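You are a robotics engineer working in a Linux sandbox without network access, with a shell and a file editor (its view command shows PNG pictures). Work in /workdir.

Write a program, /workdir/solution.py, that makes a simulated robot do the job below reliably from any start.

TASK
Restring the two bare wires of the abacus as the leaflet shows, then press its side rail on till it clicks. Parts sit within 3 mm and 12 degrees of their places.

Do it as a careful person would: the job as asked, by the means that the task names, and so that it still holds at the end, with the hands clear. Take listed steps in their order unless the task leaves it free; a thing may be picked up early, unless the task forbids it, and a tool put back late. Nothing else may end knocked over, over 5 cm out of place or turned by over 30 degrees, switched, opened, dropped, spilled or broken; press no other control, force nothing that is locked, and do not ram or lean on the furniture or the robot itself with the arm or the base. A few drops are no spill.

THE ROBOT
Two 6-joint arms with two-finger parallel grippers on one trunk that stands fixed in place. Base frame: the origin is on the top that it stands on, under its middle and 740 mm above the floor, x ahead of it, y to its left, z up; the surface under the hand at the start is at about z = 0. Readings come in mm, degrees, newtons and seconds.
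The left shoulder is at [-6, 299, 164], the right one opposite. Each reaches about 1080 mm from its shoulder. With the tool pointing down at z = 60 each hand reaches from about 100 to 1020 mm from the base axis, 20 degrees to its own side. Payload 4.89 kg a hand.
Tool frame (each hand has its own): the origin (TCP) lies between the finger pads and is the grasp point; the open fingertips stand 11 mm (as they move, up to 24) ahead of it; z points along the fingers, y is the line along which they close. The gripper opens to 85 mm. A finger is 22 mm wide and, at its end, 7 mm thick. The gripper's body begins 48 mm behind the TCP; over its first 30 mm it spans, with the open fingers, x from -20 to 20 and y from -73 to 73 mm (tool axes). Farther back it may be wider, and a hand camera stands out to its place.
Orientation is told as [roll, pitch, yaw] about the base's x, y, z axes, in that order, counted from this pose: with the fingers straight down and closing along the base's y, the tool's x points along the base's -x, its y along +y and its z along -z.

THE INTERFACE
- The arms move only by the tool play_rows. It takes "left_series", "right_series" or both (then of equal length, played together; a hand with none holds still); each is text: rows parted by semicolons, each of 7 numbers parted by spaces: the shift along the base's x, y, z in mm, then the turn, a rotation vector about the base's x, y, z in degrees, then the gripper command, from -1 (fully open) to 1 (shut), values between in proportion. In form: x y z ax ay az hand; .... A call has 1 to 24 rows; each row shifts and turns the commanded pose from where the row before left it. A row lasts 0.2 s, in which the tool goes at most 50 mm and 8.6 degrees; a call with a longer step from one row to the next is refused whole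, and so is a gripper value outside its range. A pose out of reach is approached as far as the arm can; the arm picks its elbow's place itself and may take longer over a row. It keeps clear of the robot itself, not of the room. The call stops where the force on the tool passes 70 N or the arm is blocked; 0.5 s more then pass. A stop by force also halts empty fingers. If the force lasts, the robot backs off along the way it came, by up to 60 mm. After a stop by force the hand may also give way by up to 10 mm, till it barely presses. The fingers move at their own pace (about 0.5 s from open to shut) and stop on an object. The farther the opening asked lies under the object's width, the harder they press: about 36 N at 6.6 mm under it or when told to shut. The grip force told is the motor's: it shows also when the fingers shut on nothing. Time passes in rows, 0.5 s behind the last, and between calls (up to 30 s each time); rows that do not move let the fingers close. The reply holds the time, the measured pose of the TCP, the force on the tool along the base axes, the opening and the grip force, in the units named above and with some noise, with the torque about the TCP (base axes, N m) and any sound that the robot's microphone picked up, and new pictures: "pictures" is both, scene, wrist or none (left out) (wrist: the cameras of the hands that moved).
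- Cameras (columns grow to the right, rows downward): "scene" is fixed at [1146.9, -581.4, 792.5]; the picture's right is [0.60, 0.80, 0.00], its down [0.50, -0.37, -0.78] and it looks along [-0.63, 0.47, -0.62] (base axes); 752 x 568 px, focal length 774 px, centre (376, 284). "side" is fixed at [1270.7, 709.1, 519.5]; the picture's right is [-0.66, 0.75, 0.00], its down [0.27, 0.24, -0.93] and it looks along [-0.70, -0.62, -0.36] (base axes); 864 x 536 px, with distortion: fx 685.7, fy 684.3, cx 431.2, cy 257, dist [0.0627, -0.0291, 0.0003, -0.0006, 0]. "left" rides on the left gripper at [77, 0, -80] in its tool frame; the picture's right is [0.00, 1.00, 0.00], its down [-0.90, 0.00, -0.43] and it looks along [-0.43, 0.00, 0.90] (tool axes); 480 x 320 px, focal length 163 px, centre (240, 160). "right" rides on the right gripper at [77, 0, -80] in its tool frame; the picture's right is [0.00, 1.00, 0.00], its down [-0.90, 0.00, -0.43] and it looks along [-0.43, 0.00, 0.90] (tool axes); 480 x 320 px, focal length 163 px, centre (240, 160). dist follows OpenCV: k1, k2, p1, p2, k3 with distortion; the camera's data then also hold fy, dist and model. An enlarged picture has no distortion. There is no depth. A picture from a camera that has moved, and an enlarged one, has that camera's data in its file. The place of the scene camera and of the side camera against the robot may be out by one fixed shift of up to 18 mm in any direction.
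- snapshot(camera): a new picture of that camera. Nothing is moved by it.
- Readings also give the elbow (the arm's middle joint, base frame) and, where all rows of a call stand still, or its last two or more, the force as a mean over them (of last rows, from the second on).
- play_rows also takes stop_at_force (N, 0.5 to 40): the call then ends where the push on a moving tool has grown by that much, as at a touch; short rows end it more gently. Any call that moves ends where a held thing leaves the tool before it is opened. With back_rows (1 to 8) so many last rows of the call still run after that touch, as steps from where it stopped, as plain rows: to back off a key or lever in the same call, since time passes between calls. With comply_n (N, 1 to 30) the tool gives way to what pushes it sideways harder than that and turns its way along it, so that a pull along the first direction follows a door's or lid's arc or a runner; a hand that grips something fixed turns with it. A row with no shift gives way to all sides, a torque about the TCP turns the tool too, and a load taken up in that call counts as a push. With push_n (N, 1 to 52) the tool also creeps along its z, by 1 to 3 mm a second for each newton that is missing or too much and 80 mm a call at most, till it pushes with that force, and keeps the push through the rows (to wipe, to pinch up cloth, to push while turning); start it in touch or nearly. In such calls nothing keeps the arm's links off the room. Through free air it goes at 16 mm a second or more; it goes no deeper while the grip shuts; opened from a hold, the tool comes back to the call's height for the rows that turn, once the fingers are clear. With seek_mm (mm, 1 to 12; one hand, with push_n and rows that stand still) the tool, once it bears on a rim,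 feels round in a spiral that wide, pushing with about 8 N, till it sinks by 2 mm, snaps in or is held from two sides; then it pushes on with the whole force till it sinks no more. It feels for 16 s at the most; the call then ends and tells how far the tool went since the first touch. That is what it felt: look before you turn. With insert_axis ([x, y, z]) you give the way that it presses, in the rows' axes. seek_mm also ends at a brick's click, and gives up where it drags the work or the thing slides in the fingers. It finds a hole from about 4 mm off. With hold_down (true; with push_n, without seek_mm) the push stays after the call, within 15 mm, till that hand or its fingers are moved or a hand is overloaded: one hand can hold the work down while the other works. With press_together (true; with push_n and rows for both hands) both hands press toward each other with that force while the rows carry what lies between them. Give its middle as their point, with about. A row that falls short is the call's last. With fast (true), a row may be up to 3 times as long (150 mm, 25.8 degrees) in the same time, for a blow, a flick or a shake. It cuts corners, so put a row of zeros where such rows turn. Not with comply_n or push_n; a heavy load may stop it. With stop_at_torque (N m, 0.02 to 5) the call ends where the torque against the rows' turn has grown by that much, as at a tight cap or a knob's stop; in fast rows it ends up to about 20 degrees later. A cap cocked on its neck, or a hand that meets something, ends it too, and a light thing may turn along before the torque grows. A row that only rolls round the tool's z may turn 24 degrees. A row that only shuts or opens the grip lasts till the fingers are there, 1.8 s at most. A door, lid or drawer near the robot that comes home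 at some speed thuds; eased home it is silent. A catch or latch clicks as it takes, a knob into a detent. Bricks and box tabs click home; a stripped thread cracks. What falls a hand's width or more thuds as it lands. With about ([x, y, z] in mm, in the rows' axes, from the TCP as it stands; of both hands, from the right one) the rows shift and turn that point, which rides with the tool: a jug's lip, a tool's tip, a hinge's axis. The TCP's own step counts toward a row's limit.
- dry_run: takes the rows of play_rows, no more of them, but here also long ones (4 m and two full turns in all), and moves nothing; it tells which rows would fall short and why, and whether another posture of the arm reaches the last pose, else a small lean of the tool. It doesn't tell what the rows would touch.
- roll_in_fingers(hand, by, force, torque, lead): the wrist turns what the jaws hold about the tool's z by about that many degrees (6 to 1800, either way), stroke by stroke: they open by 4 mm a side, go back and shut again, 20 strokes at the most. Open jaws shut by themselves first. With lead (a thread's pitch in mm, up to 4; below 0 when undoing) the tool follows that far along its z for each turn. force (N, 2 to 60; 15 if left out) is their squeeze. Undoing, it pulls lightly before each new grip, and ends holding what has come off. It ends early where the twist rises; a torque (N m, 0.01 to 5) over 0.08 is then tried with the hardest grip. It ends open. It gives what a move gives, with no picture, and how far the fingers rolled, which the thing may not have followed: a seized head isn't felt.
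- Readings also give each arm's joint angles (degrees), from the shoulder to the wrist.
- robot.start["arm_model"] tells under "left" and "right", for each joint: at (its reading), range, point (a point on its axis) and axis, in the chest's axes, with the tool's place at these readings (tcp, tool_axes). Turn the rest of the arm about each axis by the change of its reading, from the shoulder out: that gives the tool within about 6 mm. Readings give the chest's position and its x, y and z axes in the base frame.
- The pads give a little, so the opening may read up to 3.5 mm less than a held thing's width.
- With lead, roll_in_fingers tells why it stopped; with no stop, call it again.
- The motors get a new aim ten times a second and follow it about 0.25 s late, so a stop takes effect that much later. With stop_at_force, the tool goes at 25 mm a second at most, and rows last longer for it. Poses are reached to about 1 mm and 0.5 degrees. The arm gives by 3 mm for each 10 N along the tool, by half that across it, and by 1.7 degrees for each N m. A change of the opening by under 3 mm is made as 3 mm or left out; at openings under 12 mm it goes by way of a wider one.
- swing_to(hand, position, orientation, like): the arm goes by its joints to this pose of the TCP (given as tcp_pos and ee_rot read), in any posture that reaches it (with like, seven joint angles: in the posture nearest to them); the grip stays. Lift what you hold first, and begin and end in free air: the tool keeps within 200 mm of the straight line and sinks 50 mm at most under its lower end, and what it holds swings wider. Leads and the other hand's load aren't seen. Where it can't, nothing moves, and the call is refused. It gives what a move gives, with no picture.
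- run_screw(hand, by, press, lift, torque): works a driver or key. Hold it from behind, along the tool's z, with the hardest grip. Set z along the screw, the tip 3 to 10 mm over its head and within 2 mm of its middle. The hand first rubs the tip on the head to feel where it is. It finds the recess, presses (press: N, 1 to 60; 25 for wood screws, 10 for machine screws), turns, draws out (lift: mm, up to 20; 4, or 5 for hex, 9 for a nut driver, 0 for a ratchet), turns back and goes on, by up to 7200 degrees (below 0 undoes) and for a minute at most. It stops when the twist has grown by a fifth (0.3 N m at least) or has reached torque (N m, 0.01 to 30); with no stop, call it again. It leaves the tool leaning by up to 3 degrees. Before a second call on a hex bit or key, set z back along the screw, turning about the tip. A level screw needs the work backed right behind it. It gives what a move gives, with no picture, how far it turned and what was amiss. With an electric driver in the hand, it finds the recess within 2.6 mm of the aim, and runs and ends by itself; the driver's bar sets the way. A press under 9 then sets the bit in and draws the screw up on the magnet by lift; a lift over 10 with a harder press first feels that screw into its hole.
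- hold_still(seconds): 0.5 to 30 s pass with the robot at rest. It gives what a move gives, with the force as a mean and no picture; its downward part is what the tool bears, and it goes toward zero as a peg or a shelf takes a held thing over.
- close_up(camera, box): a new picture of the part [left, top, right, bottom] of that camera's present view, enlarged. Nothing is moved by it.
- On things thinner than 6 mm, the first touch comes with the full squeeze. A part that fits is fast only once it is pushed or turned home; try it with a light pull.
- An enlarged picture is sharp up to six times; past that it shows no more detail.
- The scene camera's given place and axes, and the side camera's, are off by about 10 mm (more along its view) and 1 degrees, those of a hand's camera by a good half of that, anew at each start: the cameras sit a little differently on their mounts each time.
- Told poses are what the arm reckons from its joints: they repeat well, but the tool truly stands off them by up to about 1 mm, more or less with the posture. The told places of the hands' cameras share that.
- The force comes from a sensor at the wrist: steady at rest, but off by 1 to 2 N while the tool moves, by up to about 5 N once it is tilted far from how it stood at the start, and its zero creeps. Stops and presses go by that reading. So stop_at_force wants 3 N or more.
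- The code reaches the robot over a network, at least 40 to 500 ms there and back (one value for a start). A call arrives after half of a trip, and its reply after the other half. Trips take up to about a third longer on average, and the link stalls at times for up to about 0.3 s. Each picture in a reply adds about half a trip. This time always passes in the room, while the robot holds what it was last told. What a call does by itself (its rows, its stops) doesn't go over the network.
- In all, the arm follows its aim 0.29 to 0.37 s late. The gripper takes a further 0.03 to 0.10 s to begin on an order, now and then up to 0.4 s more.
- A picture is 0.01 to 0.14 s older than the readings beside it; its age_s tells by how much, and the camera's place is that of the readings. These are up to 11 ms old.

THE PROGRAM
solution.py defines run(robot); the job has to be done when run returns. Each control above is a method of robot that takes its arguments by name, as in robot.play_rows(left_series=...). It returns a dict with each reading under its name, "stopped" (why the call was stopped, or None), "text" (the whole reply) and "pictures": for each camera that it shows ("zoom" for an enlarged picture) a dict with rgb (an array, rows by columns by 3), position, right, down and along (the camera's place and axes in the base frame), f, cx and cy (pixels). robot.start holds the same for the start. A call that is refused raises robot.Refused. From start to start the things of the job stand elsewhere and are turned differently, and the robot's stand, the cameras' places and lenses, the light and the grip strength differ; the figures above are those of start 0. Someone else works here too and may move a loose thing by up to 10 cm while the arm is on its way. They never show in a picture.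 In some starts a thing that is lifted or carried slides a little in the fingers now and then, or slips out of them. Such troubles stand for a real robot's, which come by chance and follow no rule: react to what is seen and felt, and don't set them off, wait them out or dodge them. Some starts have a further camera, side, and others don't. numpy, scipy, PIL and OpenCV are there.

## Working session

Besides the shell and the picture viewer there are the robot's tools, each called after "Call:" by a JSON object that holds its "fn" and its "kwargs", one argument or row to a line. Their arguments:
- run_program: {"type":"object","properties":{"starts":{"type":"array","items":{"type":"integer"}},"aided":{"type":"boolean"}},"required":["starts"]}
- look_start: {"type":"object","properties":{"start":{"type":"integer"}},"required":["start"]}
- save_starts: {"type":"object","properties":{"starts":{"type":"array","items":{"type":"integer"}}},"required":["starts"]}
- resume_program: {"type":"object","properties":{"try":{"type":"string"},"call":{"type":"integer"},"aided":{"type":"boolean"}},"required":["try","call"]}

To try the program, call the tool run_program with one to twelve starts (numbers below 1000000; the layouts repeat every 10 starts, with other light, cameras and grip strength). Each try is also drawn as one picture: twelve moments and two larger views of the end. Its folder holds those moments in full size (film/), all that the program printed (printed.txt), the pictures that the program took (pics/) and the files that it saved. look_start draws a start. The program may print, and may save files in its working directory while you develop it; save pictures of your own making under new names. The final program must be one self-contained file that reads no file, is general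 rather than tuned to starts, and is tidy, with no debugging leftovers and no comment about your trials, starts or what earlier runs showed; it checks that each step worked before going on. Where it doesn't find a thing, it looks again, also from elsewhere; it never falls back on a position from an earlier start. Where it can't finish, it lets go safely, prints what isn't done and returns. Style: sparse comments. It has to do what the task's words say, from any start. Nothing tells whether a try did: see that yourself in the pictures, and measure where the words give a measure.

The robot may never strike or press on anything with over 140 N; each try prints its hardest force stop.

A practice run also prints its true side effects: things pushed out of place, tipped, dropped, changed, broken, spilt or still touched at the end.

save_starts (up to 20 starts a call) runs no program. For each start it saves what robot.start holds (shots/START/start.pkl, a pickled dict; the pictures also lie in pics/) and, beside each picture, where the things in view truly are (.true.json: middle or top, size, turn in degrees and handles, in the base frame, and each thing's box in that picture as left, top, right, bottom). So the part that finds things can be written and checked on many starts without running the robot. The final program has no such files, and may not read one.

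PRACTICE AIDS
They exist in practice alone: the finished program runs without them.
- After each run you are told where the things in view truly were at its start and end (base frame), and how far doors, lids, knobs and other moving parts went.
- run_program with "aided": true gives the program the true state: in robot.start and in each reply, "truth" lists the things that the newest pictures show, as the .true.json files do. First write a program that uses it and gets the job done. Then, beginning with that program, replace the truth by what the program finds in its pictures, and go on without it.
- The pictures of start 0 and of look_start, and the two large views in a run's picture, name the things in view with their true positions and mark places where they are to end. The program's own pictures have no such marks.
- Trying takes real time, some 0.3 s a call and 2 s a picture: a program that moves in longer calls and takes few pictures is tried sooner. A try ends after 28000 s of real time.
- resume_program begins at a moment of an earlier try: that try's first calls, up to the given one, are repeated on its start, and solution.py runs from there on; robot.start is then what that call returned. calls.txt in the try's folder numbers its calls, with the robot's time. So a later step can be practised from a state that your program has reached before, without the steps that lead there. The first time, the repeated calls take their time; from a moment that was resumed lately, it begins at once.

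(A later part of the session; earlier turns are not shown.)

```bash
cd /workdir && cat src/60_job*
```

```text
PATTERN = {0: ["light"] * 4 + ["dark"] * 2 + ["light"] * 4, 1: ["light", "dark", "dark", "light"]}
SURVEY = ((660, 110, 0, 0), (530, 60, 0, 0), (430, 60, -25, 25), (430, 260, 20, 25), (530, 270, 0, 0))
GAUGE = ((0, 0, 290, 0, 0), (10, 10, 240, 70, 0), (10, -10, 240, -70, 0), (-10, 0, 240, 0, -20), (0, 0, 230, 0, 0))
WIRE_AIMS = (0.7, 0.7, 2.7, -1.3, 4.2, -2.8)


class Setback(Exception):
    """A step did not work out; the job looks at the table anew and tries again."""


class Load:
    """A held thing: its half sizes and, in the tool's axes, its centre, its axes and where a rail's plates face."""

    def __init__(self, half, centre, axes, plates=None):
        self.half, self.centre, self.axes, self.plates = half, centre, axes, plates


class Job:
    def __init__(self, robot):
        self.robot = robot
        self.hands = [Hand(robot, name) for name in ("left", "right")]
        self.hand = self.hands[0]
        self.scene = self.planner = self.load = self.rail_on_frame = None
        self.frames = {}
        self.frame_yaws = np.arange(-180, 180, 6)
        self.calibrated = set()
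        self.misses = []
        self.surveys = 0
        self.clicked = False

    # Moving

    def go(self, pos, axes=None, opening=None):
        arrived = self.hand.move(pos, axes, opening, step=25 if self.load else 40)
        self.check_load()
        if not arrived:
            raise Setback("the arm did not get there (%s)" % self.hand.stopped)

    def check_load(self):
        if self.load and self.hand.width < self.hand.opening + 1.5:
            self.load = None
            raise Setback("a part slipped out of the fingers")

    def rise(self):
        if self.hand.pos[2] < HOVER - 5:
            self.hand.move(at_height(self.hand.pos, HOVER))

    def approach(self, pos, axes, opening=None):
        """Comes down on the pose from above, unless the hand is over it already."""
        hand = self.hand
        if norm((pos - hand.pos)[:2]) > 12 or not hand.holds(axes):
            self.rise()
            self.go(at_height(pos, max(HOVER, pos[2])), axes, opening)
        if norm(pos - hand.pos) > 2:
            self.go(pos, axes, opening)

    def settle(self, point, target, axes=None):
        """Brings a point that rides with the tool to the target, as closely as the arm can."""
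        hand = self.hand
        for _ in range(6):
            self.go(target - (hand.axes if axes is None else axes) @ point, axes)
            twist = 0 if axes is None else rotvec_of(hand.axes @ axes.T)[2]
            if norm((target - hand.pos - hand.axes @ point) * [0.7, 1, 0.2]) < 0.35 and abs(twist) < 0.15:
                break

    def park(self):
        self.rise()
        self.go(PARKING[self.hand.name], tool_axes(0))

    def other(self, hand):
        return self.hands[hand is self.hands[0]]

    def use(self, hand):
        """Makes this the working hand, once the other one is parked."""
        self.hand = self.other(hand)
        if norm(self.hand.pos - PARKING[self.hand.name]) > 20:
            self.park()
        self.hand = hand

    def hand_costs(self):
        return {hand: 0.0 if hand is self.hand else 0.6 for hand in self.hands}

    def use_for_frame(self):
        """Takes the hand that best reaches over the frame; gives the frame's pose as that hand reckons it."""
        pose = place(self.scene.frame, (0, 0, HOVER)), tool_axes(facing(self.scene.frame))
        costs = self.hand_costs()
        self.use(min(costs, key=lambda hand: 5 * costs[hand] + self.planner.arm_cost(hand, *pose)))
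        return self.frames.get(self.hand, self.scene.frame)

    def grip(self, pos, width):
        """Advances the open fingers to pos and shuts them on a thing of this width."""
        hand, way = self.hand, unit(pos - self.hand.pos)
        if not hand.move(pos, step=3, stop_at_force=4):
            if (pos - hand.pos) @ way > 3:
                raise Setback("a finger met something")
            hand.move(hand.pos - 1.2 * way)
        hand.move(opening=width - 9)
        print("  grip", (hand.pos - pos).round(1), hand.width, hand.force)  # DEBUG
        if not width - 3.5 < hand.width < width + 5.5:
            hand.move(opening=width + 9)
            raise Setback("the grip missed")

    def set_down(self):
        """Lays what the hand holds flat on an empty part of the table; gives its place."""
        hand, load = self.hand, self.load
        self.robot.tag = "lay"
        up = load.axes[:, 2] * -np.sign(load.axes[2, 2])
        lean = tool_axes(0, np.clip(math.degrees(math.atan2(up[0], -up[2])), -35, 35))
        self.rise()
        choice = self.planner.free_spot(hand, load.centre, lean, load.half, self.misses)
        if choice:
            self.misses.append(choice[2])
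            self.approach(choice[2] + 18 * UP, choice[3])
            self.misses.pop()
        hand.move(at_height(hand.pos, load.half[2] - (hand.axes @ load.centre)[2] - 1), step=1.5, stop_at_force=3)
        print("  lay", (hand.axes @ up).round(2), (hand.pos + hand.axes @ load.centre).round(1))  # DEBUG
        hand.move(hand.pos + UP)
        self.let_go(BEAD_OPENING + 6)
        place = hand.pos + hand.axes @ load.centre
        self.rise()
        return place

    def let_go(self, opening):
        self.hand.move(opening=opening)
        self.load = None

    # Looking

    def survey(self):
        self.robot.tag = "survey"
        views, shift = [], vec(-15, -20, 10) * (self.surveys % 3)
        self.surveys += 1
        for hand in sorted(self.hands, key=lambda hand: hand is not self.hand):
            self.use(hand)
            self.rise()
            side, own = np.sign(hand.base[1]), []
            for x, y, yaw, pitch in SURVEY:
                self.go((vec(x, y, 330) + shift) * [1, side, 1], tool_axes(side * yaw, pitch), 85)
                own += hand.look_around()
            if hand not in self.calibrated:
                hand.mount, matches = calibrate(own)
                if matches > 100:
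                    self.calibrated.add(hand)
            views += own
        scene = Scene(views, next(iter(self.frames.values()), None), self.frame_yaws)
        print("survey", scene.frame, round(scene.frame_score, 2), scene.rail, round(scene.rail_score, 2), [(b.colour[0], *b.centre[:2].astype(int).tolist(), round(float(b.doubt))) for b in scene.beads if b.doubt < 20])  # DEBUG
        if scene.frame_score < 0.3:
            raise Setback("the abacus is not to be seen")
        for bead in scene.beads:
            bead.doubt += sum(15 for spot in self.misses if norm((spot - bead.centre)[:2]) < 15)
        self.scene, self.planner = scene, Planner(scene, self.hands)

    def gauge_frame(self):
        """The frame's pose as the present hand reckons it; measuring it also refines that hand's camera mount."""
        hand, frame, views = self.hand, self.scene.frame * [1, 1, 0, 1], []
        if hand in self.frames:
            return self.frames[hand]
        self.robot.tag = "gauge"
        self.rise()
        middle, yaw = on_wires(frame, [0.5], 0)[0], facing(frame)
        for *offset, turned, pitch in GAUGE:
            self.go(middle + spin(yaw) @ offset, tool_axes(yaw + turned, pitch))
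            views.append(hand.look_at(at_height(middle, 160), 160))

        def outlines(p):
            for view in views:
                view.correct(p[:6])
            return [stack_outline(view, p[6:]) for view in views]

        fits = [fit_outline(outlines, [*mount, *frame], [0.3 * slack] * 3 + [2.5 * slack] * 3 + [5, 5, 0.15, 3], reaches)
                for mount, slack, reaches in ((hand.mount, 1, (14, 8, 4, 2, 2)), (np.zeros(6), 3, (30, 20, 14, 8, 4, 2, 2)))]
        p, shares = max(fits, key=lambda fit: fit[1].mean())
        print("gauge", hand.name, (p[:6] - hand.mount).round(2), p[6:].round(2), shares.round(2))  # DEBUG
        if shares.mean() < 0.55:
            self.frames.clear()
            raise Setback("the abacus is not where it was")
        hand.mount, self.frames[hand] = p[:6], p[6:]
        self.frame_yaws = p[9] + np.arange(-60, 61, 6)
        self.robot.log.append(("note", {"hand": hand.name, "mount": p[:6], "frame": p[6:]}, {"pictures": {}}, "note"))  # DEBUG
        return self.frames[hand]

    def sight_frame(self, point, span, wires):
        """Updates the frame's pose from a picture of the stacks and of these wires' tips."""
        frame, view = self.frames[self.hand], self.hand.look_at(point, span)
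        frame, shares = fit_outline(lambda p: [stack_outline(view, p), wire_outline(view, p, wires)],
                                    frame, (2, 2, 0.05, 0.2), (8, 4, 2, 2))
        print("  wires", (frame - self.frames[self.hand]).round(2), shares.round(2))  # DEBUG
        if shares[0] < 0.35:
            self.frames.clear()
            raise Setback("the abacus is not where it was")
        self.frames[self.hand] = frame
        return frame

    # Beads

    def sight_bead(self, bead, views):
        """Takes a further picture of the bead and updates its pose; tells whether it is there."""
        view = self.hand.look_at(bead.centre, 100)
        views.append(view)
        centre, axis, share = locate_bead(views, bead.colour, bead.centre)
        print("  raw", centre.round(1), "tilt %.0f" % angle_between(axis * np.sign(axis[2]), UP))  # DEBUG
        level = self.scene.bead_level(centre)
        leaning, lying = (fit_bead([view], bead.colour, *pose, (2, 2, 0.1, 1, 1), ALL_ROUND)
                          for pose in ((centre, axis), (view.on_level(view.project(centre), level), UP)))
        if len(views) == 1:
            flat = abs(axis[2]) > 0.77
        else:
            flat = (abs(axis[2]) > 0.9 or lying[2] > leaning[2]) and abs(level - centre[2]) < 5
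        bead.centre, _, last_share = lying if flat else leaning
        bead.axis = UP if flat else axis
        print("  sight", bead.colour, bead.centre.round(1), "tilt %.0f share %.2f last %.2f" % (angle_between(bead.axis * np.sign(bead.axis[2]), UP), share, last_share))  # DEBUG
        return share > 0.45 or last_share > 0.65

    def reach_bead(self, bead, pos, axes):
        """Looks at the bead from high and from low above it; gives the pose to grip it in, or None."""
        views, choice = [], None
        for above in (HOVER - pos[2], 45):
            self.approach(pos + above * UP, axes, BEAD_OPENING)
            if not self.sight_bead(bead, views):
                return None
            choice = self.planner.bead_grasp([bead], {self.hand: 0}, axes)
            if choice:
                pos, axes = choice[2:]
        return choice and (pos, axes)

    def pick_bead(self, colour):
        """Takes the handiest bead of this colour; tells whether it lay flat."""
        while True:
            choice = self.planner.bead_grasp([b for b in self.scene.beads if b.colour == colour], self.hand_costs())
            if choice is None:
                raise Setback("no %s bead is within reach" % colour)
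            hand, bead = choice[:2]
            self.use(hand)
            self.gauge_frame()
            self.robot.tag = "pick"
            self.scene.beads.remove(bead)
            self.misses.append(bead.centre)
            pose = self.reach_bead(*choice[1:])
            if pose:
                break
            if bead.doubt < 5:
                raise Setback("a bead is not where it was")
        pos, axes = pose
        print("  plan", hand.name, round(split_axes(axes)[0]), split_axes(axes)[1].round(), ((bead.centre - pos) @ axes).round(1))  # DEBUG
        self.approach(pos + 45 * UP, axes)
        self.grip(pos, 2 * BEAD_RADIUS)
        self.misses.pop()
        self.load = Load(vec(BEAD_RADIUS, BEAD_RADIUS, BEAD_HALF), (bead.centre - hand.pos) @ hand.axes * [1, 0, 1],
                         hand.axes.T @ upright(bead.axis).T)
        self.rise()
        return bead.axis is UP

    def sight_held_bead(self, colour):
        hand, load = self.hand, self.load
        guess = hand.pos + hand.axes @ load.centre
        view = hand.look_at(guess, 60)
        shifts = grid(np.arange(-9, 9.1, 0.6), [-0.6, 0, 0.6], [0]) @ hand.axes.T
        found = search_bead([view], colour, guess + shifts, [hand.axes @ load.axes[:, 2]], HELD_ARC)
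        found, tilted, share = fit_bead([view], colour, *found, (2, 2, 0.3, 2, 2), HELD_ARC)
        print("  held", ((found - guess) @ hand.axes).round(2), (tilted @ hand.axes - load.axes[:, 2]).round(2), round(share, 2), hand.width)  # DEBUG
        if share < 0.4:
            raise Setback("the bead does not show in the fingers")
        load.centre = (found - hand.pos) @ hand.axes

    def thread(self, colour, wire):
        """Lowers the held bead over the wire's tip and lets it slide down."""
        hand, load, frame = self.hand, self.load, self.frames[self.hand]
        self.robot.tag = "thread"
        axes = threading_axes(frame, load.axes[:, 2])
        side = np.sign((hand.pos - frame[:3]) @ spin(frame[3])[:, 1])
        self.go(place(frame, (WIRE_PITCH * wire, 70 * side, HOVER)), axes)
        for aim in WIRE_AIMS:
            self.go(on_wires(frame, [wire], WIRE_TOP + 24)[0] - axes @ load.centre)
            frame = self.sight_frame(on_wires(frame, [wire], WIRE_TOP - 8)[0], 130, range(wire - 1, wire + 2))
            self.sight_held_bead(colour)
            self.settle(load.centre + (aim, 0, 0), on_wires(frame, [wire], WIRE_TOP + 10)[0])
            start = hand.pos  # DEBUG
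            print("  settled", (hand.pos + hand.axes @ load.centre - place(frame, (WIRE_PITCH * wire, -aim, WIRE_TOP + 10))).round(2))  # DEBUG
            through = hand.move(hand.pos - 20 * UP, step=1.25, stop_at_force=6)
            print("  insert", through, (hand.pos - start).round(2), hand.force, hand.width)  # DEBUG
            self.check_load()
            if through:
                return self.let_go(BEAD_OPENING - 1)
            self.go(hand.pos + 12 * UP)
        raise Setback("a bead did not go over its wire")

    def string_bead(self, wire, level):
        colour = PATTERN[wire][level]
        for _ in range(3):
            if self.pick_bead(colour):
                return self.thread(colour, wire)
            self.scene.beads.append(Bead(colour, at_height(self.set_down(), BEAD_HALF), 0))
        raise Setback("a bead does not lie flat")

    def bead_is_strung(self, wire, level):
        self.use_for_frame()
        frame = self.gauge_frame()
        self.robot.tag = "count"
        self.rise()
        centre, yaw = on_wires(frame, [wire], FIRST_BEAD + BEAD_PITCH * level)[0], facing(frame)
        self.go(at_height(centre, HOVER - 10) - spin(yaw) @ vec(80, 0, 0), tool_axes(yaw, -15), 50)
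        view = self.hand.look_at(centre, 140)
        share = fit_bead([view], PATTERN[wire][level], centre, UP, (0.5, 0.7, 1, 1, 1), UPPER_ARC)[2]
        print("  count", round(share, 2))  # DEBUG
        return share > 0.45

    # Rail

    def sight_rail(self, centre, length, yaw):
        """Looks at both ends of the rail from both sides; gives its pose and the share of it that shows."""
        hand, views = self.hand, []
        pos, tool = lookout(centre, yaw)
        self.rise()
        for way in sorted((tool[:, 1], -tool[:, 1]), key=lambda way: way @ (centre - hand.pos)):
            hand.move(self.planner.vantage(hand, pos, tool, way), tool, 85)
            views += [(hand.look_at(centre + end * PLATE_AT * length, 120), end) for end in (-1, 1)]
        centre, axes, share = locate_rail(views, centre, length)
        print("  rail", centre.round(1), Rotation.from_matrix(axes).as_euler("xyz", degrees=True).round(1), round(share, 2))  # DEBUG
        return centre, axes, share

    def rail_load(self, centre, axes):
        hand = self.hand
        half = rail_faces(axes, -hand.axes[:, 2])[1]
        return Load(half, (centre - hand.pos) @ hand.axes * [1, 0, 1], np.diag([1.0, -1.0, -1.0]), axes[:, 2] @ hand.axes)

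    def plan_rail_grasp(self, centre, axes, hands, present=None):
        """A way to take the rail; where there is none, the rail is drawn into the open for the next try."""
        choice = self.planner.rail_grasp(centre, axes, hands, present)
        if choice:
            return choice
        shift, choice = self.planner.rail_drag(centre, axes[:, 0], self.hand_costs())
        if choice and not self.rail_on_frame:
            hand, _, pos, tool = choice
            self.use(hand)
            self.robot.tag = "drag"
            self.approach(pos + 18 * UP, tool, 0)
            hand.move(pos - 24 * UP, step=1.5, stop_at_force=3)
            print("  drag", hand.name, round(split_axes(tool)[0]), split_axes(tool)[1].round(), shift.round(), (hand.pos - pos).round(1), hand.force)  # DEBUG
            if hand.stopped:
                hand.play([(*shift / 24, 0, 0, 0)] * 24, push_n=5)
                print("  dragged", (hand.pos - pos).round(1), hand.force, hand.stopped)  # DEBUG
            self.rise()
        raise Setback("the fingers had no room round the rail")

    def pick_rail(self):
        if self.rail_on_frame:
            centre, axes = self.rail_on_frame
            self.frames.setdefault(self.hand, self.scene.frame)
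        elif self.scene.rail_score > 0.45:
            centre, axes = at_height(self.scene.rail, 20), spin(self.scene.rail[3])
            choice = self.plan_rail_grasp(centre, axes, self.hand_costs())
            self.use(choice[0])
            self.gauge_frame()
            self.robot.tag = "rail"
            centre, axes, share = self.sight_rail(centre, axes[:, 0], split_axes(choice[3])[0])
            if share < 0.5:
                raise Setback("the rail is not where it was")
        else:
            raise Setback("the rail is not to be seen")
        hand = self.hand
        pos, tool = self.plan_rail_grasp(centre, axes, {hand: 0}, hand.axes)[2:]
        print("  plan", hand.name, round(split_axes(tool)[0]), split_axes(tool)[1].round(), ((centre - pos) @ tool).round(1))  # DEBUG
        self.approach(pos + 35 * UP, tool, rail_width(axes) + RAIL_PLAY)
        end = np.sign(tool[:, 0] @ axes[:, 0])
        marks = marks_in([(hand.look_at(centre + end * 105 * axes[:, 0], 90), end)], centre, axes)
        print("  close", fit_rail(marks, centre, axes, (2, 2, 1, 1, 0.3, 0.3))[2])  # DEBUG
        if fit_rail(marks, centre, axes, (2, 2, 1, 1, 0.3, 0.3))[2] < 0.4:
            raise Setback("the rail is not where it was")
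        load = self.rail_load(centre, axes)
        self.grip(pos, 2 * load.half[1])
        self.load, self.rail_on_frame = self.rail_load(centre, axes), None
        self.go(at_height(hand.pos, HOVER + 20))
        if hand.width > 2 * load.half[1] + 0.45:
            raise Setback("the rail sits askew in the fingers")

    def pass_rail(self):
        """Hands the rail to the other hand, which takes it by the next pair of faces."""
        giver, taker, load = self.hand, self.other(self.hand), self.load
        self.robot.tag = "pass"
        poses = self.planner.handover(giver, taker, load)
        if poses is None:
            raise Setback("the hands cannot meet to turn the rail")
        self.go(*poses[0])
        (planned, _), (pos, tool) = poses
        pos, width = pos + giver.pos - planned, 2 * load.half[2]
        plates = giver.axes @ load.plates
        axes = np.column_stack([giver.axes[:, 0], np.cross(plates, giver.axes[:, 0]), plates])
        self.hand, self.load, leaving, holding = taker, None, taker, giver
        try:
            for back in (150, 35):
                self.go(pos - back * tool[:, 2], tool, width + 2 * RAIL_PLAY)
            self.grip(pos, width)
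            load, leaving, holding = self.rail_load(giver.pos + giver.axes @ load.centre, axes), giver, taker
        finally:
            self.hand = leaving
            leaving.move(opening=45)
            leaving.move(leaving.pos - 120 * leaving.axes[:, 2])
            leaving.move(PARKING[leaving.name], tool_axes(0))
            self.hand, self.load = holding, load
        self.check_load()

    def sight_held_rail(self):
        """Updates how the rail lies in the jaws."""
        hand, load = self.hand, self.load
        centre, axes = hand.pos + hand.axes @ load.centre, hand.axes @ load.axes
        view = hand.look_at(centre + axes @ vec(PLATE_AT, 0, RAIL_HALF[2]), 110)
        centre, axes, share = locate_held_rail(view, centre, axes, hand.pos + 18 * hand.axes[:, 2])
        print("  held", ((centre - hand.pos) @ hand.axes - load.centre).round(2), rotvec_of(load.axes.T @ hand.axes.T @ axes).round(2), share.round(2), hand.width)  # DEBUG
        if share < 0.45:
            raise Setback("the rail does not show in the fingers")
        load.centre, load.axes = (centre - hand.pos) @ hand.axes, hand.axes.T @ axes

    def lay_rail_on(self):
        """Carries the rail, plates up, over the frame and lowers it over the pegs."""
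        self.pick_rail()
        while self.load.plates[2] > -0.7:
            self.pass_rail()
        hand, load, depth = self.hand, self.load, self.load.centre[2]
        frame = self.frames.setdefault(hand, self.scene.frame)
        self.robot.tag = "seat"
        way = math.copysign(1, wrap(split_axes(hand.axes)[0] - facing(frame)))

        def level():
            return spin(facing(frame) - 90 * way) @ load.axes.T

        side = np.sign((hand.pos - frame[:3]) @ spin(frame[3])[:, 1])
        self.approach(place(frame, (0, 45 * side, RAIL_SEAT + 45)) - level() @ load.centre, level())
        frame = self.sight_frame(place(frame, (0, 0, 160)) + 45 * level()[:, 0], 170, range(-3, 4))
        for nudge in ((0, 0), (0, 0), (1.2, 0), (-1.2, 0), (0, 1.2), (0, -1.2)):
            self.go(place(frame, (0, 0, RAIL_SEAT + 30)) - level() @ load.centre, level())
            self.sight_held_rail()
            self.settle(load.centre, place(frame, (*nudge, RAIL_SEAT + 18)), level())
            print("  settled", (hand.pos + hand.axes @ load.centre - place(frame, (*nudge, RAIL_SEAT + 18))).round(2), rotvec_of(hand.axes @ level().T).round(2))  # DEBUG
            hand.move(hand.pos - 23 * UP, step=1, stop_at_force=7)
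            self.listen()
            self.check_load()
            print("  lowered", round(hand.pos[2] - depth - frame[2] - RAIL_SEAT, 1), hand.force, hand.heard, bool(hand.stopped))  # DEBUG
            if hand.pos[2] - max(depth, load.centre[2]) < frame[2] + RAIL_SEAT + 6:
                return self.let_go(2 * RAIL_HALF[1] + 2 * RAIL_PLAY)
        raise Setback("the rail did not go over its pegs")

    def rail_is_on(self):
        frame = self.use_for_frame()
        self.robot.tag = "railcheck"
        seat, length = place(frame, (0, 0, RAIL_SEAT)), spin(frame[3])[:, 0]
        yaw = facing(frame) + math.copysign(90, split_axes(self.hand.axes)[0] - facing(frame))
        centre, axes, share = self.sight_rail(seat, length, yaw)
        self.rail_on_frame = (centre, axes) if share > 0.6 else None
        misses = norm(centre - seat + np.outer([-PLATE_AT, PLATE_AT], axes[:, 0] - length))
        print("  rail on", misses.round(1))  # DEBUG
        return share > 0.5 and axes[2, 2] > 0.99 and misses.max() < 4.5

    def listen(self):
        self.clicked |= any(sound in self.hand.heard for sound in ("snap", "click"))

    def press_rail(self):
        """Presses on the rail with the shut fingers, harder and harder till it clicks."""
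        frame = self.use_for_frame()
        hand = self.hand
        self.robot.tag = "press"
        for along in (0, -60, 60):
            spot = place(frame, (along, 0, RAIL_SEAT + RAIL_HALF[2] + finger_tip(0)))
            self.approach(spot + 12 * UP, tool_axes(facing(frame)), 0)
            hand.move(spot - 4 * UP, step=1, stop_at_force=4)
            print("  touch", (hand.pos - spot).round(1), hand.force, hand.heard)  # DEBUG
            if not hand.stopped:
                raise Setback("the rail is not under the fingers")
            self.listen()
            for force in (12, 22, 32, 42, 52):
                if not self.clicked:
                    hand.play([np.zeros(6)] * 7, push_n=force)
                    print("  push", force, (hand.pos - spot).round(1), hand.force, hand.heard)  # DEBUG
                    self.listen()
            self.rise()
            if self.clicked:
                break

    def rail_is_home(self):
        return self.clicked and self.rail_is_on()

    # The whole job

    def persist(self, step, check, *arguments):
        """Does the step till the check confirms it, looking the table over anew after each setback."""
        fresh = self.scene is not None
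        print("STEP", step.__name__[:3], *arguments)  # DEBUG
        for attempt in range(6):
            try:
                if self.load:
                    self.set_down()
                if not fresh:
                    self.survey()
                if attempt and check(*arguments):
                    return True
                step(*arguments)
                if check(*arguments):
                    return True
                print("Trying again: the step does not show as done")
            except (Setback, self.robot.Refused) as setback:
                print("Trying again:", setback)
            fresh = False
        return False

    def withdraw(self):
        """Puts away what the hand still holds and takes the hand out of the way."""
        for _ in range(3):
            try:
                if self.load:
                    self.set_down()
                return self.park()
            except (Setback, self.robot.Refused) as setback:
                print("Trying again:", setback)

    def steps(self):
        for wire, colours in PATTERN.items():
            for level, colour in enumerate(colours):
                name = "%s bead %d of bare wire %d" % (colour, level + 1, wire + 1)
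                yield name, self.string_bead, self.bead_is_strung, wire, level
        yield "laying the rail on", self.lay_rail_on, self.rail_is_on
        yield "pressing the rail home", self.press_rail, self.rail_is_home


def run(robot):
    job = Job(robot)
    left = list(job.steps())
    left = left[RESUME:]  # DEBUG
    while left and job.persist(*left[0][1:]):
        left.pop(0)
    job.withdraw()
    print("Not done: " + "; ".join(step[0] for step in left) if left else "The abacus is strung and its rail is on.")
RESUME = 0  # DEBUG
```

```bash
cd /workdir && cat src/10_geom* src/15_hand* src/50_plan*
```

```text
"""Restrings the two bare wires of the abacus and presses its side rail on.

Lengths are in mm and angles in degrees, in the base frame unless said otherwise.
"""
import itertools
import math

import cv2
import numpy as np
from scipy import ndimage
from scipy.optimize import least_squares
from scipy.spatial.transform import Rotation

UP = np.array([0.0, 0.0, 1.0])
TOOL_DOWN = np.diag([-1.0, 1.0, -1.0])
CAMERA_AT = np.array([77.0, 0.0, -80.0])
CAMERA_FOCUS = 163.0
CAMERA_AXES = np.array([[0.0, -0.9023, -0.4311], [1.0, 0.0, 0.0], [0.0, -0.4311, 0.9023]])


def vec(*values):
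    return np.array(values, float)


def unit(v):
    return v / np.maximum(np.linalg.norm(v, axis=-1, keepdims=True), 1e-9)


def norm(v):
    return np.linalg.norm(v, axis=-1)


def turn(rotvec):
    return cv2.Rodrigues(np.radians(np.asarray(rotvec, float)))[0]


def rotvec_of(matrix):
    return Rotation.from_matrix(matrix).as_rotvec(degrees=True)


def spin(yaw):
    return turn(UP * yaw)


def tool_axes(yaw, pitch=0.0):
    return spin(yaw) @ turn([0, pitch, 0]) @ TOOL_DOWN


def heading(v):
    return math.degrees(math.atan2(v[1], v[0]))


def wrap(angle, period=360.0):
    return (angle + period / 2) % period - period / 2


def angle_between(a, b):
    return math.degrees(math.acos(np.clip(unit(a) @ unit(b), -1, 1)))


def upright(axis):
    """The least turn that makes the axis vertical."""
    axis = axis if axis[2] >= 0 else -axis
    return turn(unit(np.cross(axis, UP)) * angle_between(axis, UP))


def grid(*ranges):
    return np.stack(np.meshgrid(*ranges, indexing="ij"), -1).reshape(-1, len(ranges)).astype(float)


class View:
    """A picture with its camera; mount corrects the camera's told turn and place."""

    def __init__(self, picture, mount=None):
        self.rgb = np.asarray(picture["rgb"], np.float32)
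        self.f = float(picture["f"])
        self.centre = vec(picture["cx"], picture["cy"])
        self.told_pos = np.asarray(picture["position"], float)
        axes = np.column_stack([picture["right"], picture["down"], picture["along"]])
        self.told_axes = Rotation.from_matrix(axes).as_matrix()
        self.correct(np.zeros(6) if mount is None else mount)

    def correct(self, mount):
        self.axes = self.told_axes @ turn(mount[:3])
        self.pos = self.told_pos + self.told_axes @ mount[3:]

    def project(self, points):
        local = (np.asarray(points, float) - self.pos) @ self.axes
        return self.centre - 0.5 + self.f * local[..., :2] / np.maximum(local[..., 2:], 1e-3)

    def rays(self, pixels):
        flat = (np.asarray(pixels, float) + 0.5 - self.centre) / self.f
        return unit(np.concatenate([flat, np.ones_like(flat[..., :1])], -1) @ self.axes.T)

    def on_level(self, pixels, z):
        rays = self.rays(pixels)
        return self.pos + rays * ((z - self.pos[2]) / np.minimum(rays[..., 2:], -1e-3))

    def sample(self, pixels, image=None):
        """Picture values at the pixels, NaN outside the picture."""
        image = self.rgb if image is None else image
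        flat = np.clip(pixels.reshape(-1, 2), -9, 9999).astype(np.float32)
        flat = np.pad(flat, ((0, -len(flat) % 1024), (0, 0))).reshape(-1, 1024, 2)
        values = cv2.remap(image, flat, None, cv2.INTER_LINEAR, borderValue=(np.nan,) * 4)
        values = values.reshape((-1,) + image.shape[2:])[:pixels.size // 2]
        return values.reshape(pixels.shape[:-1] + image.shape[2:])

    def colours(self, points, image=None):
        return self.sample(self.project(points), image)


def calibrate(views):
    """The hand camera's mount error, from features matched between its pictures, and how many matches agree."""
    sift = cv2.SIFT_create(contrastThreshold=0.015)
    found = []
    for view in views:
        grey = cv2.cvtColor(view.rgb, cv2.COLOR_RGB2GRAY) + 0.5 * (view.rgb[..., 2] - view.rgb[..., 0])
        grey = cv2.normalize(grey, None, 0, 255, cv2.NORM_MINMAX).astype(np.uint8)
        keys, descriptors = sift.detectAndCompute(grey, None)
        # OpenCV's SIFT reports its keypoints a quarter pixel too far right and down.
        found.append((np.array([k.pt for k in keys]) - 0.25, descriptors))
    pairs = []
    for i, j in itertools.combinations(range(len(views)), 2):
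        if min(len(found[i][0]), len(found[j][0])) < 3:
            continue
        matches = cv2.BFMatcher().knnMatch(found[i][1], found[j][1], k=2)
        good = [m for m, second in matches if m.distance < 0.75 * second.distance]
        if good and norm(views[i].told_pos - views[j].told_pos) > 20:
            pairs.append((views[i], views[j], found[i][0][[m.queryIdx for m in good]],
                          found[j][0][[m.trainIdx for m in good]]))

    def misses(mount):
        for view in views:
            view.correct(mount)
        out = []
        for a, b, pixels_a, pixels_b in pairs:
            base = unit(b.pos - a.pos)
            across_a, across_b = np.cross(base, a.rays(pixels_a)), np.cross(base, b.rays(pixels_b))
            gap = np.sum(across_a * b.rays(pixels_b), -1)
            out.append(a.f * gap / np.hypot(norm(across_a), norm(across_b)))
        return np.concatenate(out)

    def fit(scales):
        mount, prior = np.zeros(6), vec(0.1, 0.1, 0.1, 0.02, 0.02, 0.02)
        for scale in scales:
            mount = least_squares(lambda m: np.append(misses(m), m * prior), mount, loss="cauchy", f_scale=scale).x
        return mount, int(np.sum(np.abs(misses(mount)) < 0.4))

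    if not pairs:
        return np.zeros(6), 0
    return max(fit([2, 0.7, 0.25]), fit([0.25]), key=lambda fitted: fitted[1])
def split_axes(axes):
    """A tool orientation as its yaw and its lean from the vertical (a rotation vector)."""
    hinge = np.cross(-UP, axes[:, 2])
    lean = unit(hinge) * angle_between(-UP, axes[:, 2])
    return heading(-(turn(-lean) @ axes)[:, 0]), lean


def between_axes(first, last, share):
    """Goes round by way of yaw zero, so that the wrist stays clear of its ends."""
    (yaw_a, lean_a), (yaw_b, lean_b) = split_axes(first), split_axes(last)
    return turn(lean_a + share * (lean_b - lean_a)) @ tool_axes(yaw_a + share * (yaw_b - yaw_a))


class Hand:
    """One arm with its gripper and camera."""

    def __init__(self, robot, name):
        self.robot, self.name = robot, name
        self.model = {key: np.array(value, float) for key, value in robot.start["arm_model"][name].items()}
        self.chest = np.array(robot.start["chest position"], float)
        self.base = self.chest + self.model["point"][0]
        self.mount = np.zeros(6)
        self.opening = 85.0
        self.read(robot.start)

    def read(self, reply):
        self.pos = np.array(reply[self.name + "_tcp_pos"], float)
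        self.axes = Rotation.from_euler("xyz", reply[self.name + "_ee_rot"], degrees=True).as_matrix() @ TOOL_DOWN
        self.force = np.array(reply[self.name + "_ft_force"], float)
        self.width = reply[self.name + "_width"]
        self.stopped = reply["stopped"]
        self.heard = " ".join(line for line in reply["text"].splitlines() if line.startswith("heard"))

    def play(self, steps, **options):
        rows = ["%.3f %.3f %.3f %.3f %.3f %.3f %.4f" % (*step, 1 - self.opening / 42.5) for step in steps]
        self.read(self.robot.play_rows(**{self.name + "_series": ";".join(rows)}, **options))

    def move(self, pos=None, axes=None, opening=None, step=40.0, **options):
        """Goes straight from the measured pose to the given one; tells whether it got there."""
        pos = self.pos if pos is None else np.array(pos, float)
        axes = self.axes if axes is None else axes
        self.opening = self.opening if opening is None else opening
        (yaw_a, lean_a), (yaw_b, lean_b) = split_axes(self.axes), split_axes(axes)
        shift = pos - self.pos
        count = math.ceil(max(1, norm(shift) / step, (abs(yaw_b - yaw_a) + norm(lean_b - lean_a)) / 8))
        poses = [between_axes(self.axes, axes, k / count) for k in range(count + 1)]
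        steps = [(*shift / count, *rotvec_of(b @ a.T)) for a, b in zip(poses, poses[1:])]
        for first in range(0, count, 24):
            self.play(steps[first:first + 24], **options)
            if self.stopped:
                return False
        return norm(self.pos - pos) < 6 and self.holds(axes)

    def holds(self, axes):
        return norm(rotvec_of(self.axes @ axes.T)) < 3

    def zoom(self, box):
        reply = self.robot.close_up(camera=self.name, box=[int(round(side)) for side in box])
        return View(reply["pictures"]["zoom"], self.mount)

    def look_around(self):
        """All that the camera sees beyond the fingers, in two halves."""
        return [self.zoom([left, 0, left + 279, 186]) for left in (0, 201)]

    def look_at(self, point, span):
        """An enlarged picture that is span wide at the point."""
        told = self.axes @ CAMERA_AXES
        local = (point - self.pos - self.axes @ CAMERA_AT - told @ self.mount[3:]) @ told @ turn(self.mount[:3])
        scale = CAMERA_FOCUS / max(local[2], 10)
        size = np.clip(scale * span, 81, 480) * vec(1, 2 / 3)
        corner = np.clip(vec(240, 160) + scale * local[:2] - size / 2, 0, vec(480, 320) - size)
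        return self.zoom([*corner, *(corner + size)])

    def chain(self, angles):
        """Joint points and axes, and the tool's place and axes, at these joint angles."""
        turned, shifted, points, axes = np.eye(3), self.chest, [], []
        for point, axis, change in zip(self.model["point"], self.model["axis"], angles - self.model["at"]):
            points.append(turned @ point + shifted)
            axes.append(turned @ axis)
            turned = turned @ turn(axis * change)
            shifted = points[-1] - turned @ point
        return np.array(points), np.array(axes), turned @ self.model["tcp"] + shifted, turned @ self.model["tool_axes"].T

    def posture(self, pos, axes):
        """The joint points and axes with which the tool reaches the pose, the elbow still bent, or None."""
        if abs(split_axes(axes)[0]) > 172:
            return None
        angles = self.model["at"].copy()
        _, _, first_pos, first_axes = self.chain(angles)
        for share in np.minimum(np.arange(1, 13) / 8, 1):
            points, joint_axes, at, at_axes = self.chain(angles)
            miss = np.append(first_pos + share * (pos - first_pos) - at,
                             5 * rotvec_of(between_axes(first_axes, axes, share) @ at_axes.T))
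            jacobian = np.hstack([np.radians(np.cross(joint_axes, at - points)), 5 * joint_axes])
            angles += np.linalg.solve(jacobian @ jacobian.T + 0.02 * np.eye(7), jacobian @ miss)
        low, high = self.model["range"].T
        margin = np.minimum(angles - low, high - angles)[high > low]
        return (points, joint_axes) if norm(miss) < 1 and margin.min() > 8 and abs(angles[3]) > 22 else None
HOVER = 230.0
PARKING = {"left": vec(330, 240, 580), "right": vec(340, -440, 580)}
BEAD_OPENING, RAIL_PLAY, DRAG = 33.0, 9.0, 80.0
TIP = finger_tip(23)


def at_height(pos, z):
    return vec(pos[0], pos[1], z)


class Bead:
    """A loose bead; its axis is UP itself where it lies flat."""

    def __init__(self, colour, centre, doubt):
        self.colour, self.centre, self.axis, self.doubt = colour, centre, UP, doubt

    def box(self):
        return Box(self.centre, np.eye(3), (0, 0, 0), 4, BEAD_RADIUS)


class Scene:
    """What stands on the table, as a survey shows it."""

    def __init__(self, views, frame, yaws):
        """frame is the frame's pose if that is known; else it is looked for at these yaws."""
        table = find_table(views)
        self.frame, self.frame_score = find_frame(views, table, yaws) if frame is None else (frame, 1.0)
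        leaflet, _ = find_leaflet(views, table)
        screens = [frame_box(self.frame), leaflet_box(leaflet, 25)]
        (green, _), (grey, _) = find_mats(views, table, screens)
        self.rail, self.rail_score = find_rail(views, table, screens)
        self.rail_box = standing_box(self.rail, 0, 0, 131, 12, 33, 5)
        ends = MAP_Y[table.any(0)][[0, -1]] + [-200, 200]
        prop = standing_box(leaflet, -140, 0, 10, 212, 240, 18)
        beyond = [standing_box(np.zeros(4), 450, y, 400, 200, 300, 50) for y in ends]
        self.tall = [screens[0], leaflet_box(leaflet), prop] + beyond
        self.table = standing_box(np.zeros(4), 0, 0, 2000, 2000, 0, 3.5)
        stand = standing_box(self.frame, 0, 0, 135, 51, STAND_TOP, 3.5)
        blocks = [standing_box(grey, *block, *BLOCK_HALF, 18, 5) for block in BLOCKS]
        mats = [standing_box(mat, 0, 0, *MAT_HALF, MAT_TOP, 3.5) for mat in (green, grey)]
        self.low = [stand] + blocks + mats
        self.room = CELL * ndimage.distance_transform_edt(table)
        free = (self.room > 8) & (MAP_POINTS[..., 0] > 220)
        for box in [stand, self.rail_box, standing_box(leaflet, -120, 0, 115, 212, 5, 0)] + blocks:
            free &= box.distance(MAP_POINTS) > 2
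        off_mats = np.minimum(*(mat.distance(MAP_POINTS) for mat in mats))
        ledges = (stand.distance(MAP_POINTS) < 2) & (screens[0].distance(MAP_POINTS) > 2)
        self.beads = [Bead(colour, centre, 80 * max(0, 0.7 - score))
                      for score, colour, centre in find_beads(views, free, off_mats, ledges, screens)]

    def bead_level(self, centre):
        """The height of the middle of a flat bead that was seen at about this place."""
        tops = [STAND_TOP] if self.low[0].distance(at_height(centre, 0)) < 2 else [0, MAT_TOP]
        return min(BEAD_HALF + np.array(tops), key=lambda level: abs(level - centre[2]))

    def obstacles(self, but=None):
        beads = [bead.box() for bead in self.beads if bead is not but and bead.doubt < 16]
        return [box for box in self.tall + self.low + [self.rail_box] if box is not but] + beads


def threading_axes(frame, axis):
    """The tool's axes that stand a held bead upright, with the fingers closing along the frame."""
    axes = tool_axes(facing(frame))
    return upright(axes @ axis) @ axes


def lookout(point, yaw):
    """The tool's pose from which its camera sees the point well."""
    axes = tool_axes(yaw)
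    return point + 215 * UP - 35 * axes[:, 0], axes


class Planner:
    """Chooses among tool poses by how clear of the scene they keep the gripper and the arm."""

    def __init__(self, scene, hands):
        self.scene = scene
        self.parked = {hand: np.vstack([arm_balls(other, PARKING[other.name], tool_axes(0)), (*PARKING[other.name] + 60 * UP, 90)])
                       for hand, other in zip(hands, hands[::-1])}
        self.known = {}

    def arm_cost(self, hand, pos, axes):
        key = hand, *np.round(pos / 15), *np.round(axes.ravel(), 2)
            balls, other = arm_balls(hand, pos, axes), self.parked[hand]
            self.known[key] = math.inf
            if balls is not None:
                gaps = [(box.distance(balls[:, :3]) - balls[:, 3]).min() for box in self.scene.tall]
                apart = (norm(balls[:, None, :3] - other[:, :3]) - balls[:, 3:] - other[:, 3]).min()
                if apart > 20 and gaps[0] > 5 and min(gaps) > -35:
                    crowding = np.maximum(0, [15 - min(gaps), -min(gaps), 60 - apart]) @ [0.15, 0.6, 0.1]
                    brushes_leaflet = gaps[1] < 2
                    self.known[key] = crowding + 4 * brushes_leaflet + norm(pos - hand.base) / 300

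    def best(self, options, hands, gripper):
        """Of options (cost, thing, pos, axes, later poses), the cheapest as (hand, thing, pos, axes), or None.

        hands maps each hand that may be used to its extra cost.
        """
        least, choice, obstacles = math.inf, None, {}
        for cost, thing, pos, axes, later in sorted(options, key=lambda option: option[0]):
            if cost + 1 >= least:
                break
            if thing not in obstacles:
                obstacles[thing] = [self.scene.table] + self.scene.obstacles(thing)
            points = gripper @ axes.T + pos
            cost += sum(box.cost(points) for box in obstacles[thing] if box.distance(pos) < 130)
            for hand, extra in hands.items():
                if cost + extra + 1 < least:
                    poses = [(pos, axes), (at_height(pos, HOVER), axes), *later]
                    total = cost + extra + max(self.arm_cost(hand, *pose) for pose in poses)
                    if total < least:
                        least, choice = total, (hand, thing, pos, axes)
        return choice

    def bead_grasp(self, beads, hands, present=None):
        """The best way to take one of the beads by its rim; the present tool axes are preferred."""
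        options, wire = [], on_wires(self.scene.frame, [0.5], HOVER - 25)[0]
        for bead in beads:
            for yaw, pitch in grid(np.arange(0, 360, 10) + heading(bead.axis), np.arange(-28, 29, 7)):
                axes = tool_axes(wrap(yaw), pitch)
                axis = bead.axis @ axes
                if abs(axis[1]) > 0.2:
                    continue
                slant = math.degrees(math.acos(min(abs(axis[2]), 1)))
                cost = bead.doubt + abs(wrap(yaw)) / 100 + 0.12 * abs(pitch) + 10 * abs(axis[1]) + 0.3 * max(0, slant - 40)
                cost += 1.5 * (present is not None and not np.allclose(axes, present, atol=0.03))
                threading = threading_axes(self.scene.frame, axis)
                later = [(wire, threading), (at_height((wire + bead.centre) / 2, HOVER), threading)] * (bead.axis is UP)
                for ahead, depth in itertools.product((0, -3, 3, -6, 6), (4.7, 3.7, 2.7)):
                    pos = bead.centre - axes @ vec(ahead, 0, TIP - depth)
                    options.append((cost + ahead ** 2 / 12 + 2.5 * (4.7 - depth), bead, pos, axes, later))
        return self.best(options, hands, gripper_points(BEAD_OPENING, TIP))

    def rail_grasp(self, centre, axes, hands, present=None):
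        """The best way to take the rail from above, so that the camera sees the nearer end."""
        options, seat = [], place(self.scene.frame, (0, 0, HOVER))
        gripper = gripper_points(rail_width(axes) + RAIL_PLAY, TIP)
        axes, half = rail_faces(axes, UP)
        roll = math.degrees(math.asin(axes[2, 1]))
        thing = self.scene.tall[0] if centre[2] > RAIL_SEAT - 10 else self.scene.rail_box
        for end, offset, depth, slack in itertools.product((-1, 1), (25, 40, 55, 70), (12, 10, 8, 6.5), (0, 0.3, 1)):
            tool = axes @ turn([-slack * roll, 0, 0]) * [end, -end, -1]
            pos = centre + tool @ vec(offset, 0, depth - half[2] - TIP)
            yaw = split_axes(tool)[0]
            cost = offset / 25 + 0.8 * (12 - depth) + min(abs(slack * roll), 8) + abs(yaw) / 100
            cost += 1.5 * (present is not None and not np.allclose(tool, present, atol=0.6))
            later = [(at_height(pos, HOVER + 20), tool), (seat, tool_axes(math.copysign(90, yaw)))]
            options.append((cost, thing, pos, tool, later + [lookout(centre, yaw)] * (present is None)))
        return self.best(options, hands, gripper)

    def rail_drag(self, centre, length, hands):
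        """The shift that draws an end of a hemmed-in rail into the open, and the best way to set the shut fingers on it."""
        scene, options = self.scene, []
        way = max((side * np.cross(UP, length) for side in (-1, 1)),
                  key=lambda way: min(box.distance(centre + 40 * way) for box in scene.tall))
        for end, yaw, lean, inward in grid((-1, 1), range(-150, 151, 30), (0, 15, 25, 35), (0, 7)):
            axes = turn(lean * np.cross(UP, way)) @ tool_axes(yaw)
            spot = at_height(centre + 100 * end * length - inward * way, 35)
            pos = spot - finger_tip(0) * axes[:, 2]
            steps = sum(box.distance(at_height(spot + DRAG * way, 0)) < 10 for box in scene.low)
            cost = lean / 15 + abs(yaw) / 100 + 3 * steps + 2 * ((lean > 0) != (inward > 0))
            options.append((cost, scene.rail_box, pos, axes, [(pos + DRAG * way, axes)]))
        return DRAG * way, self.best(options, hands, gripper_points(0, finger_tip(0)))

    def vantage(self, hand, pos, axes, way):
        """A place for the tool up to 110 mm along the way from pos, as far as the arm goes with ease."""
        aside = min(range(-44, 111, 22), key=lambda aside: self.arm_cost(hand, pos + aside * way, axes) - aside / 40)
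        return pos + aside * way

    def handover(self, giver, taker, load):
        """Poses of both tools, leaning toward each other, that pass the rail on a quarter turn nearer to plates up."""
        options, toward = [], unit(taker.base - giver.base)
        for x, y, yaw, face in grid((450, 550), range(-250, 251, 125), range(-165, 166, 15), (-1, 1)):
            axes, centre = spin(yaw) @ turn([45 * face, 0, 0]) @ TOOL_DOWN, vec(x, y, HOVER + 30)
            if face * load.plates[1] > -0.5 and axes[:, 2] @ toward > 0.45:
                taking = axes @ np.array([(-1, 0, 0), (0, 0, -face), (0, -face, 0)])
                poses = (centre - axes @ load.centre, axes), (centre + taking @ vec(35, 0, 12 - TIP - load.half[1]), taking)
                cost = max(0, 200 - self.scene.tall[0].distance(at_height(centre, 0))) / 40 - 3 * axes[:, 2] @ toward
                options.append((cost + self.arm_cost(giver, *poses[0]) + self.arm_cost(taker, *poses[1]), poses))
        cost, poses = min(options, key=lambda option: option[0])
        return poses if cost < math.inf else None

    def free_spot(self, hand, centre, lean, half, shunned):
        """A pose that sets a held thing down on an empty part of the table, away from the shunned places.

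        The thing has these half sizes and lies at centre in the tool, whose axes are lean at yaw zero.
        """
        room = [box.distance(MAP_POINTS) for box in self.scene.obstacles()] + [norm(MAP_POINTS - spot) - 50 for spot in shunned]
        room = np.min(room + [self.scene.room - 40], 0)
        empty, options = np.float32((room > 12) & (MAP_POINTS[..., 0] > 380)), []
        for yaw in range(-150, 151, 30):
            axes, fits = spin(yaw) @ lean, mean_over(empty, yaw, (0, 0, half[0] + 12, half[1] + 12)) > 0.999
            for spot in MAP_POINTS[::8, ::8][fits[::8, ::8]]:
                options.append((norm(spot - hand.pos) / 100 + abs(yaw) / 100, None, spot + half[2] * UP - axes @ centre, axes, []))
        return self.best(options, {hand: 0}, gripper_points(BEAD_OPENING + 10, TIP - 10))
```

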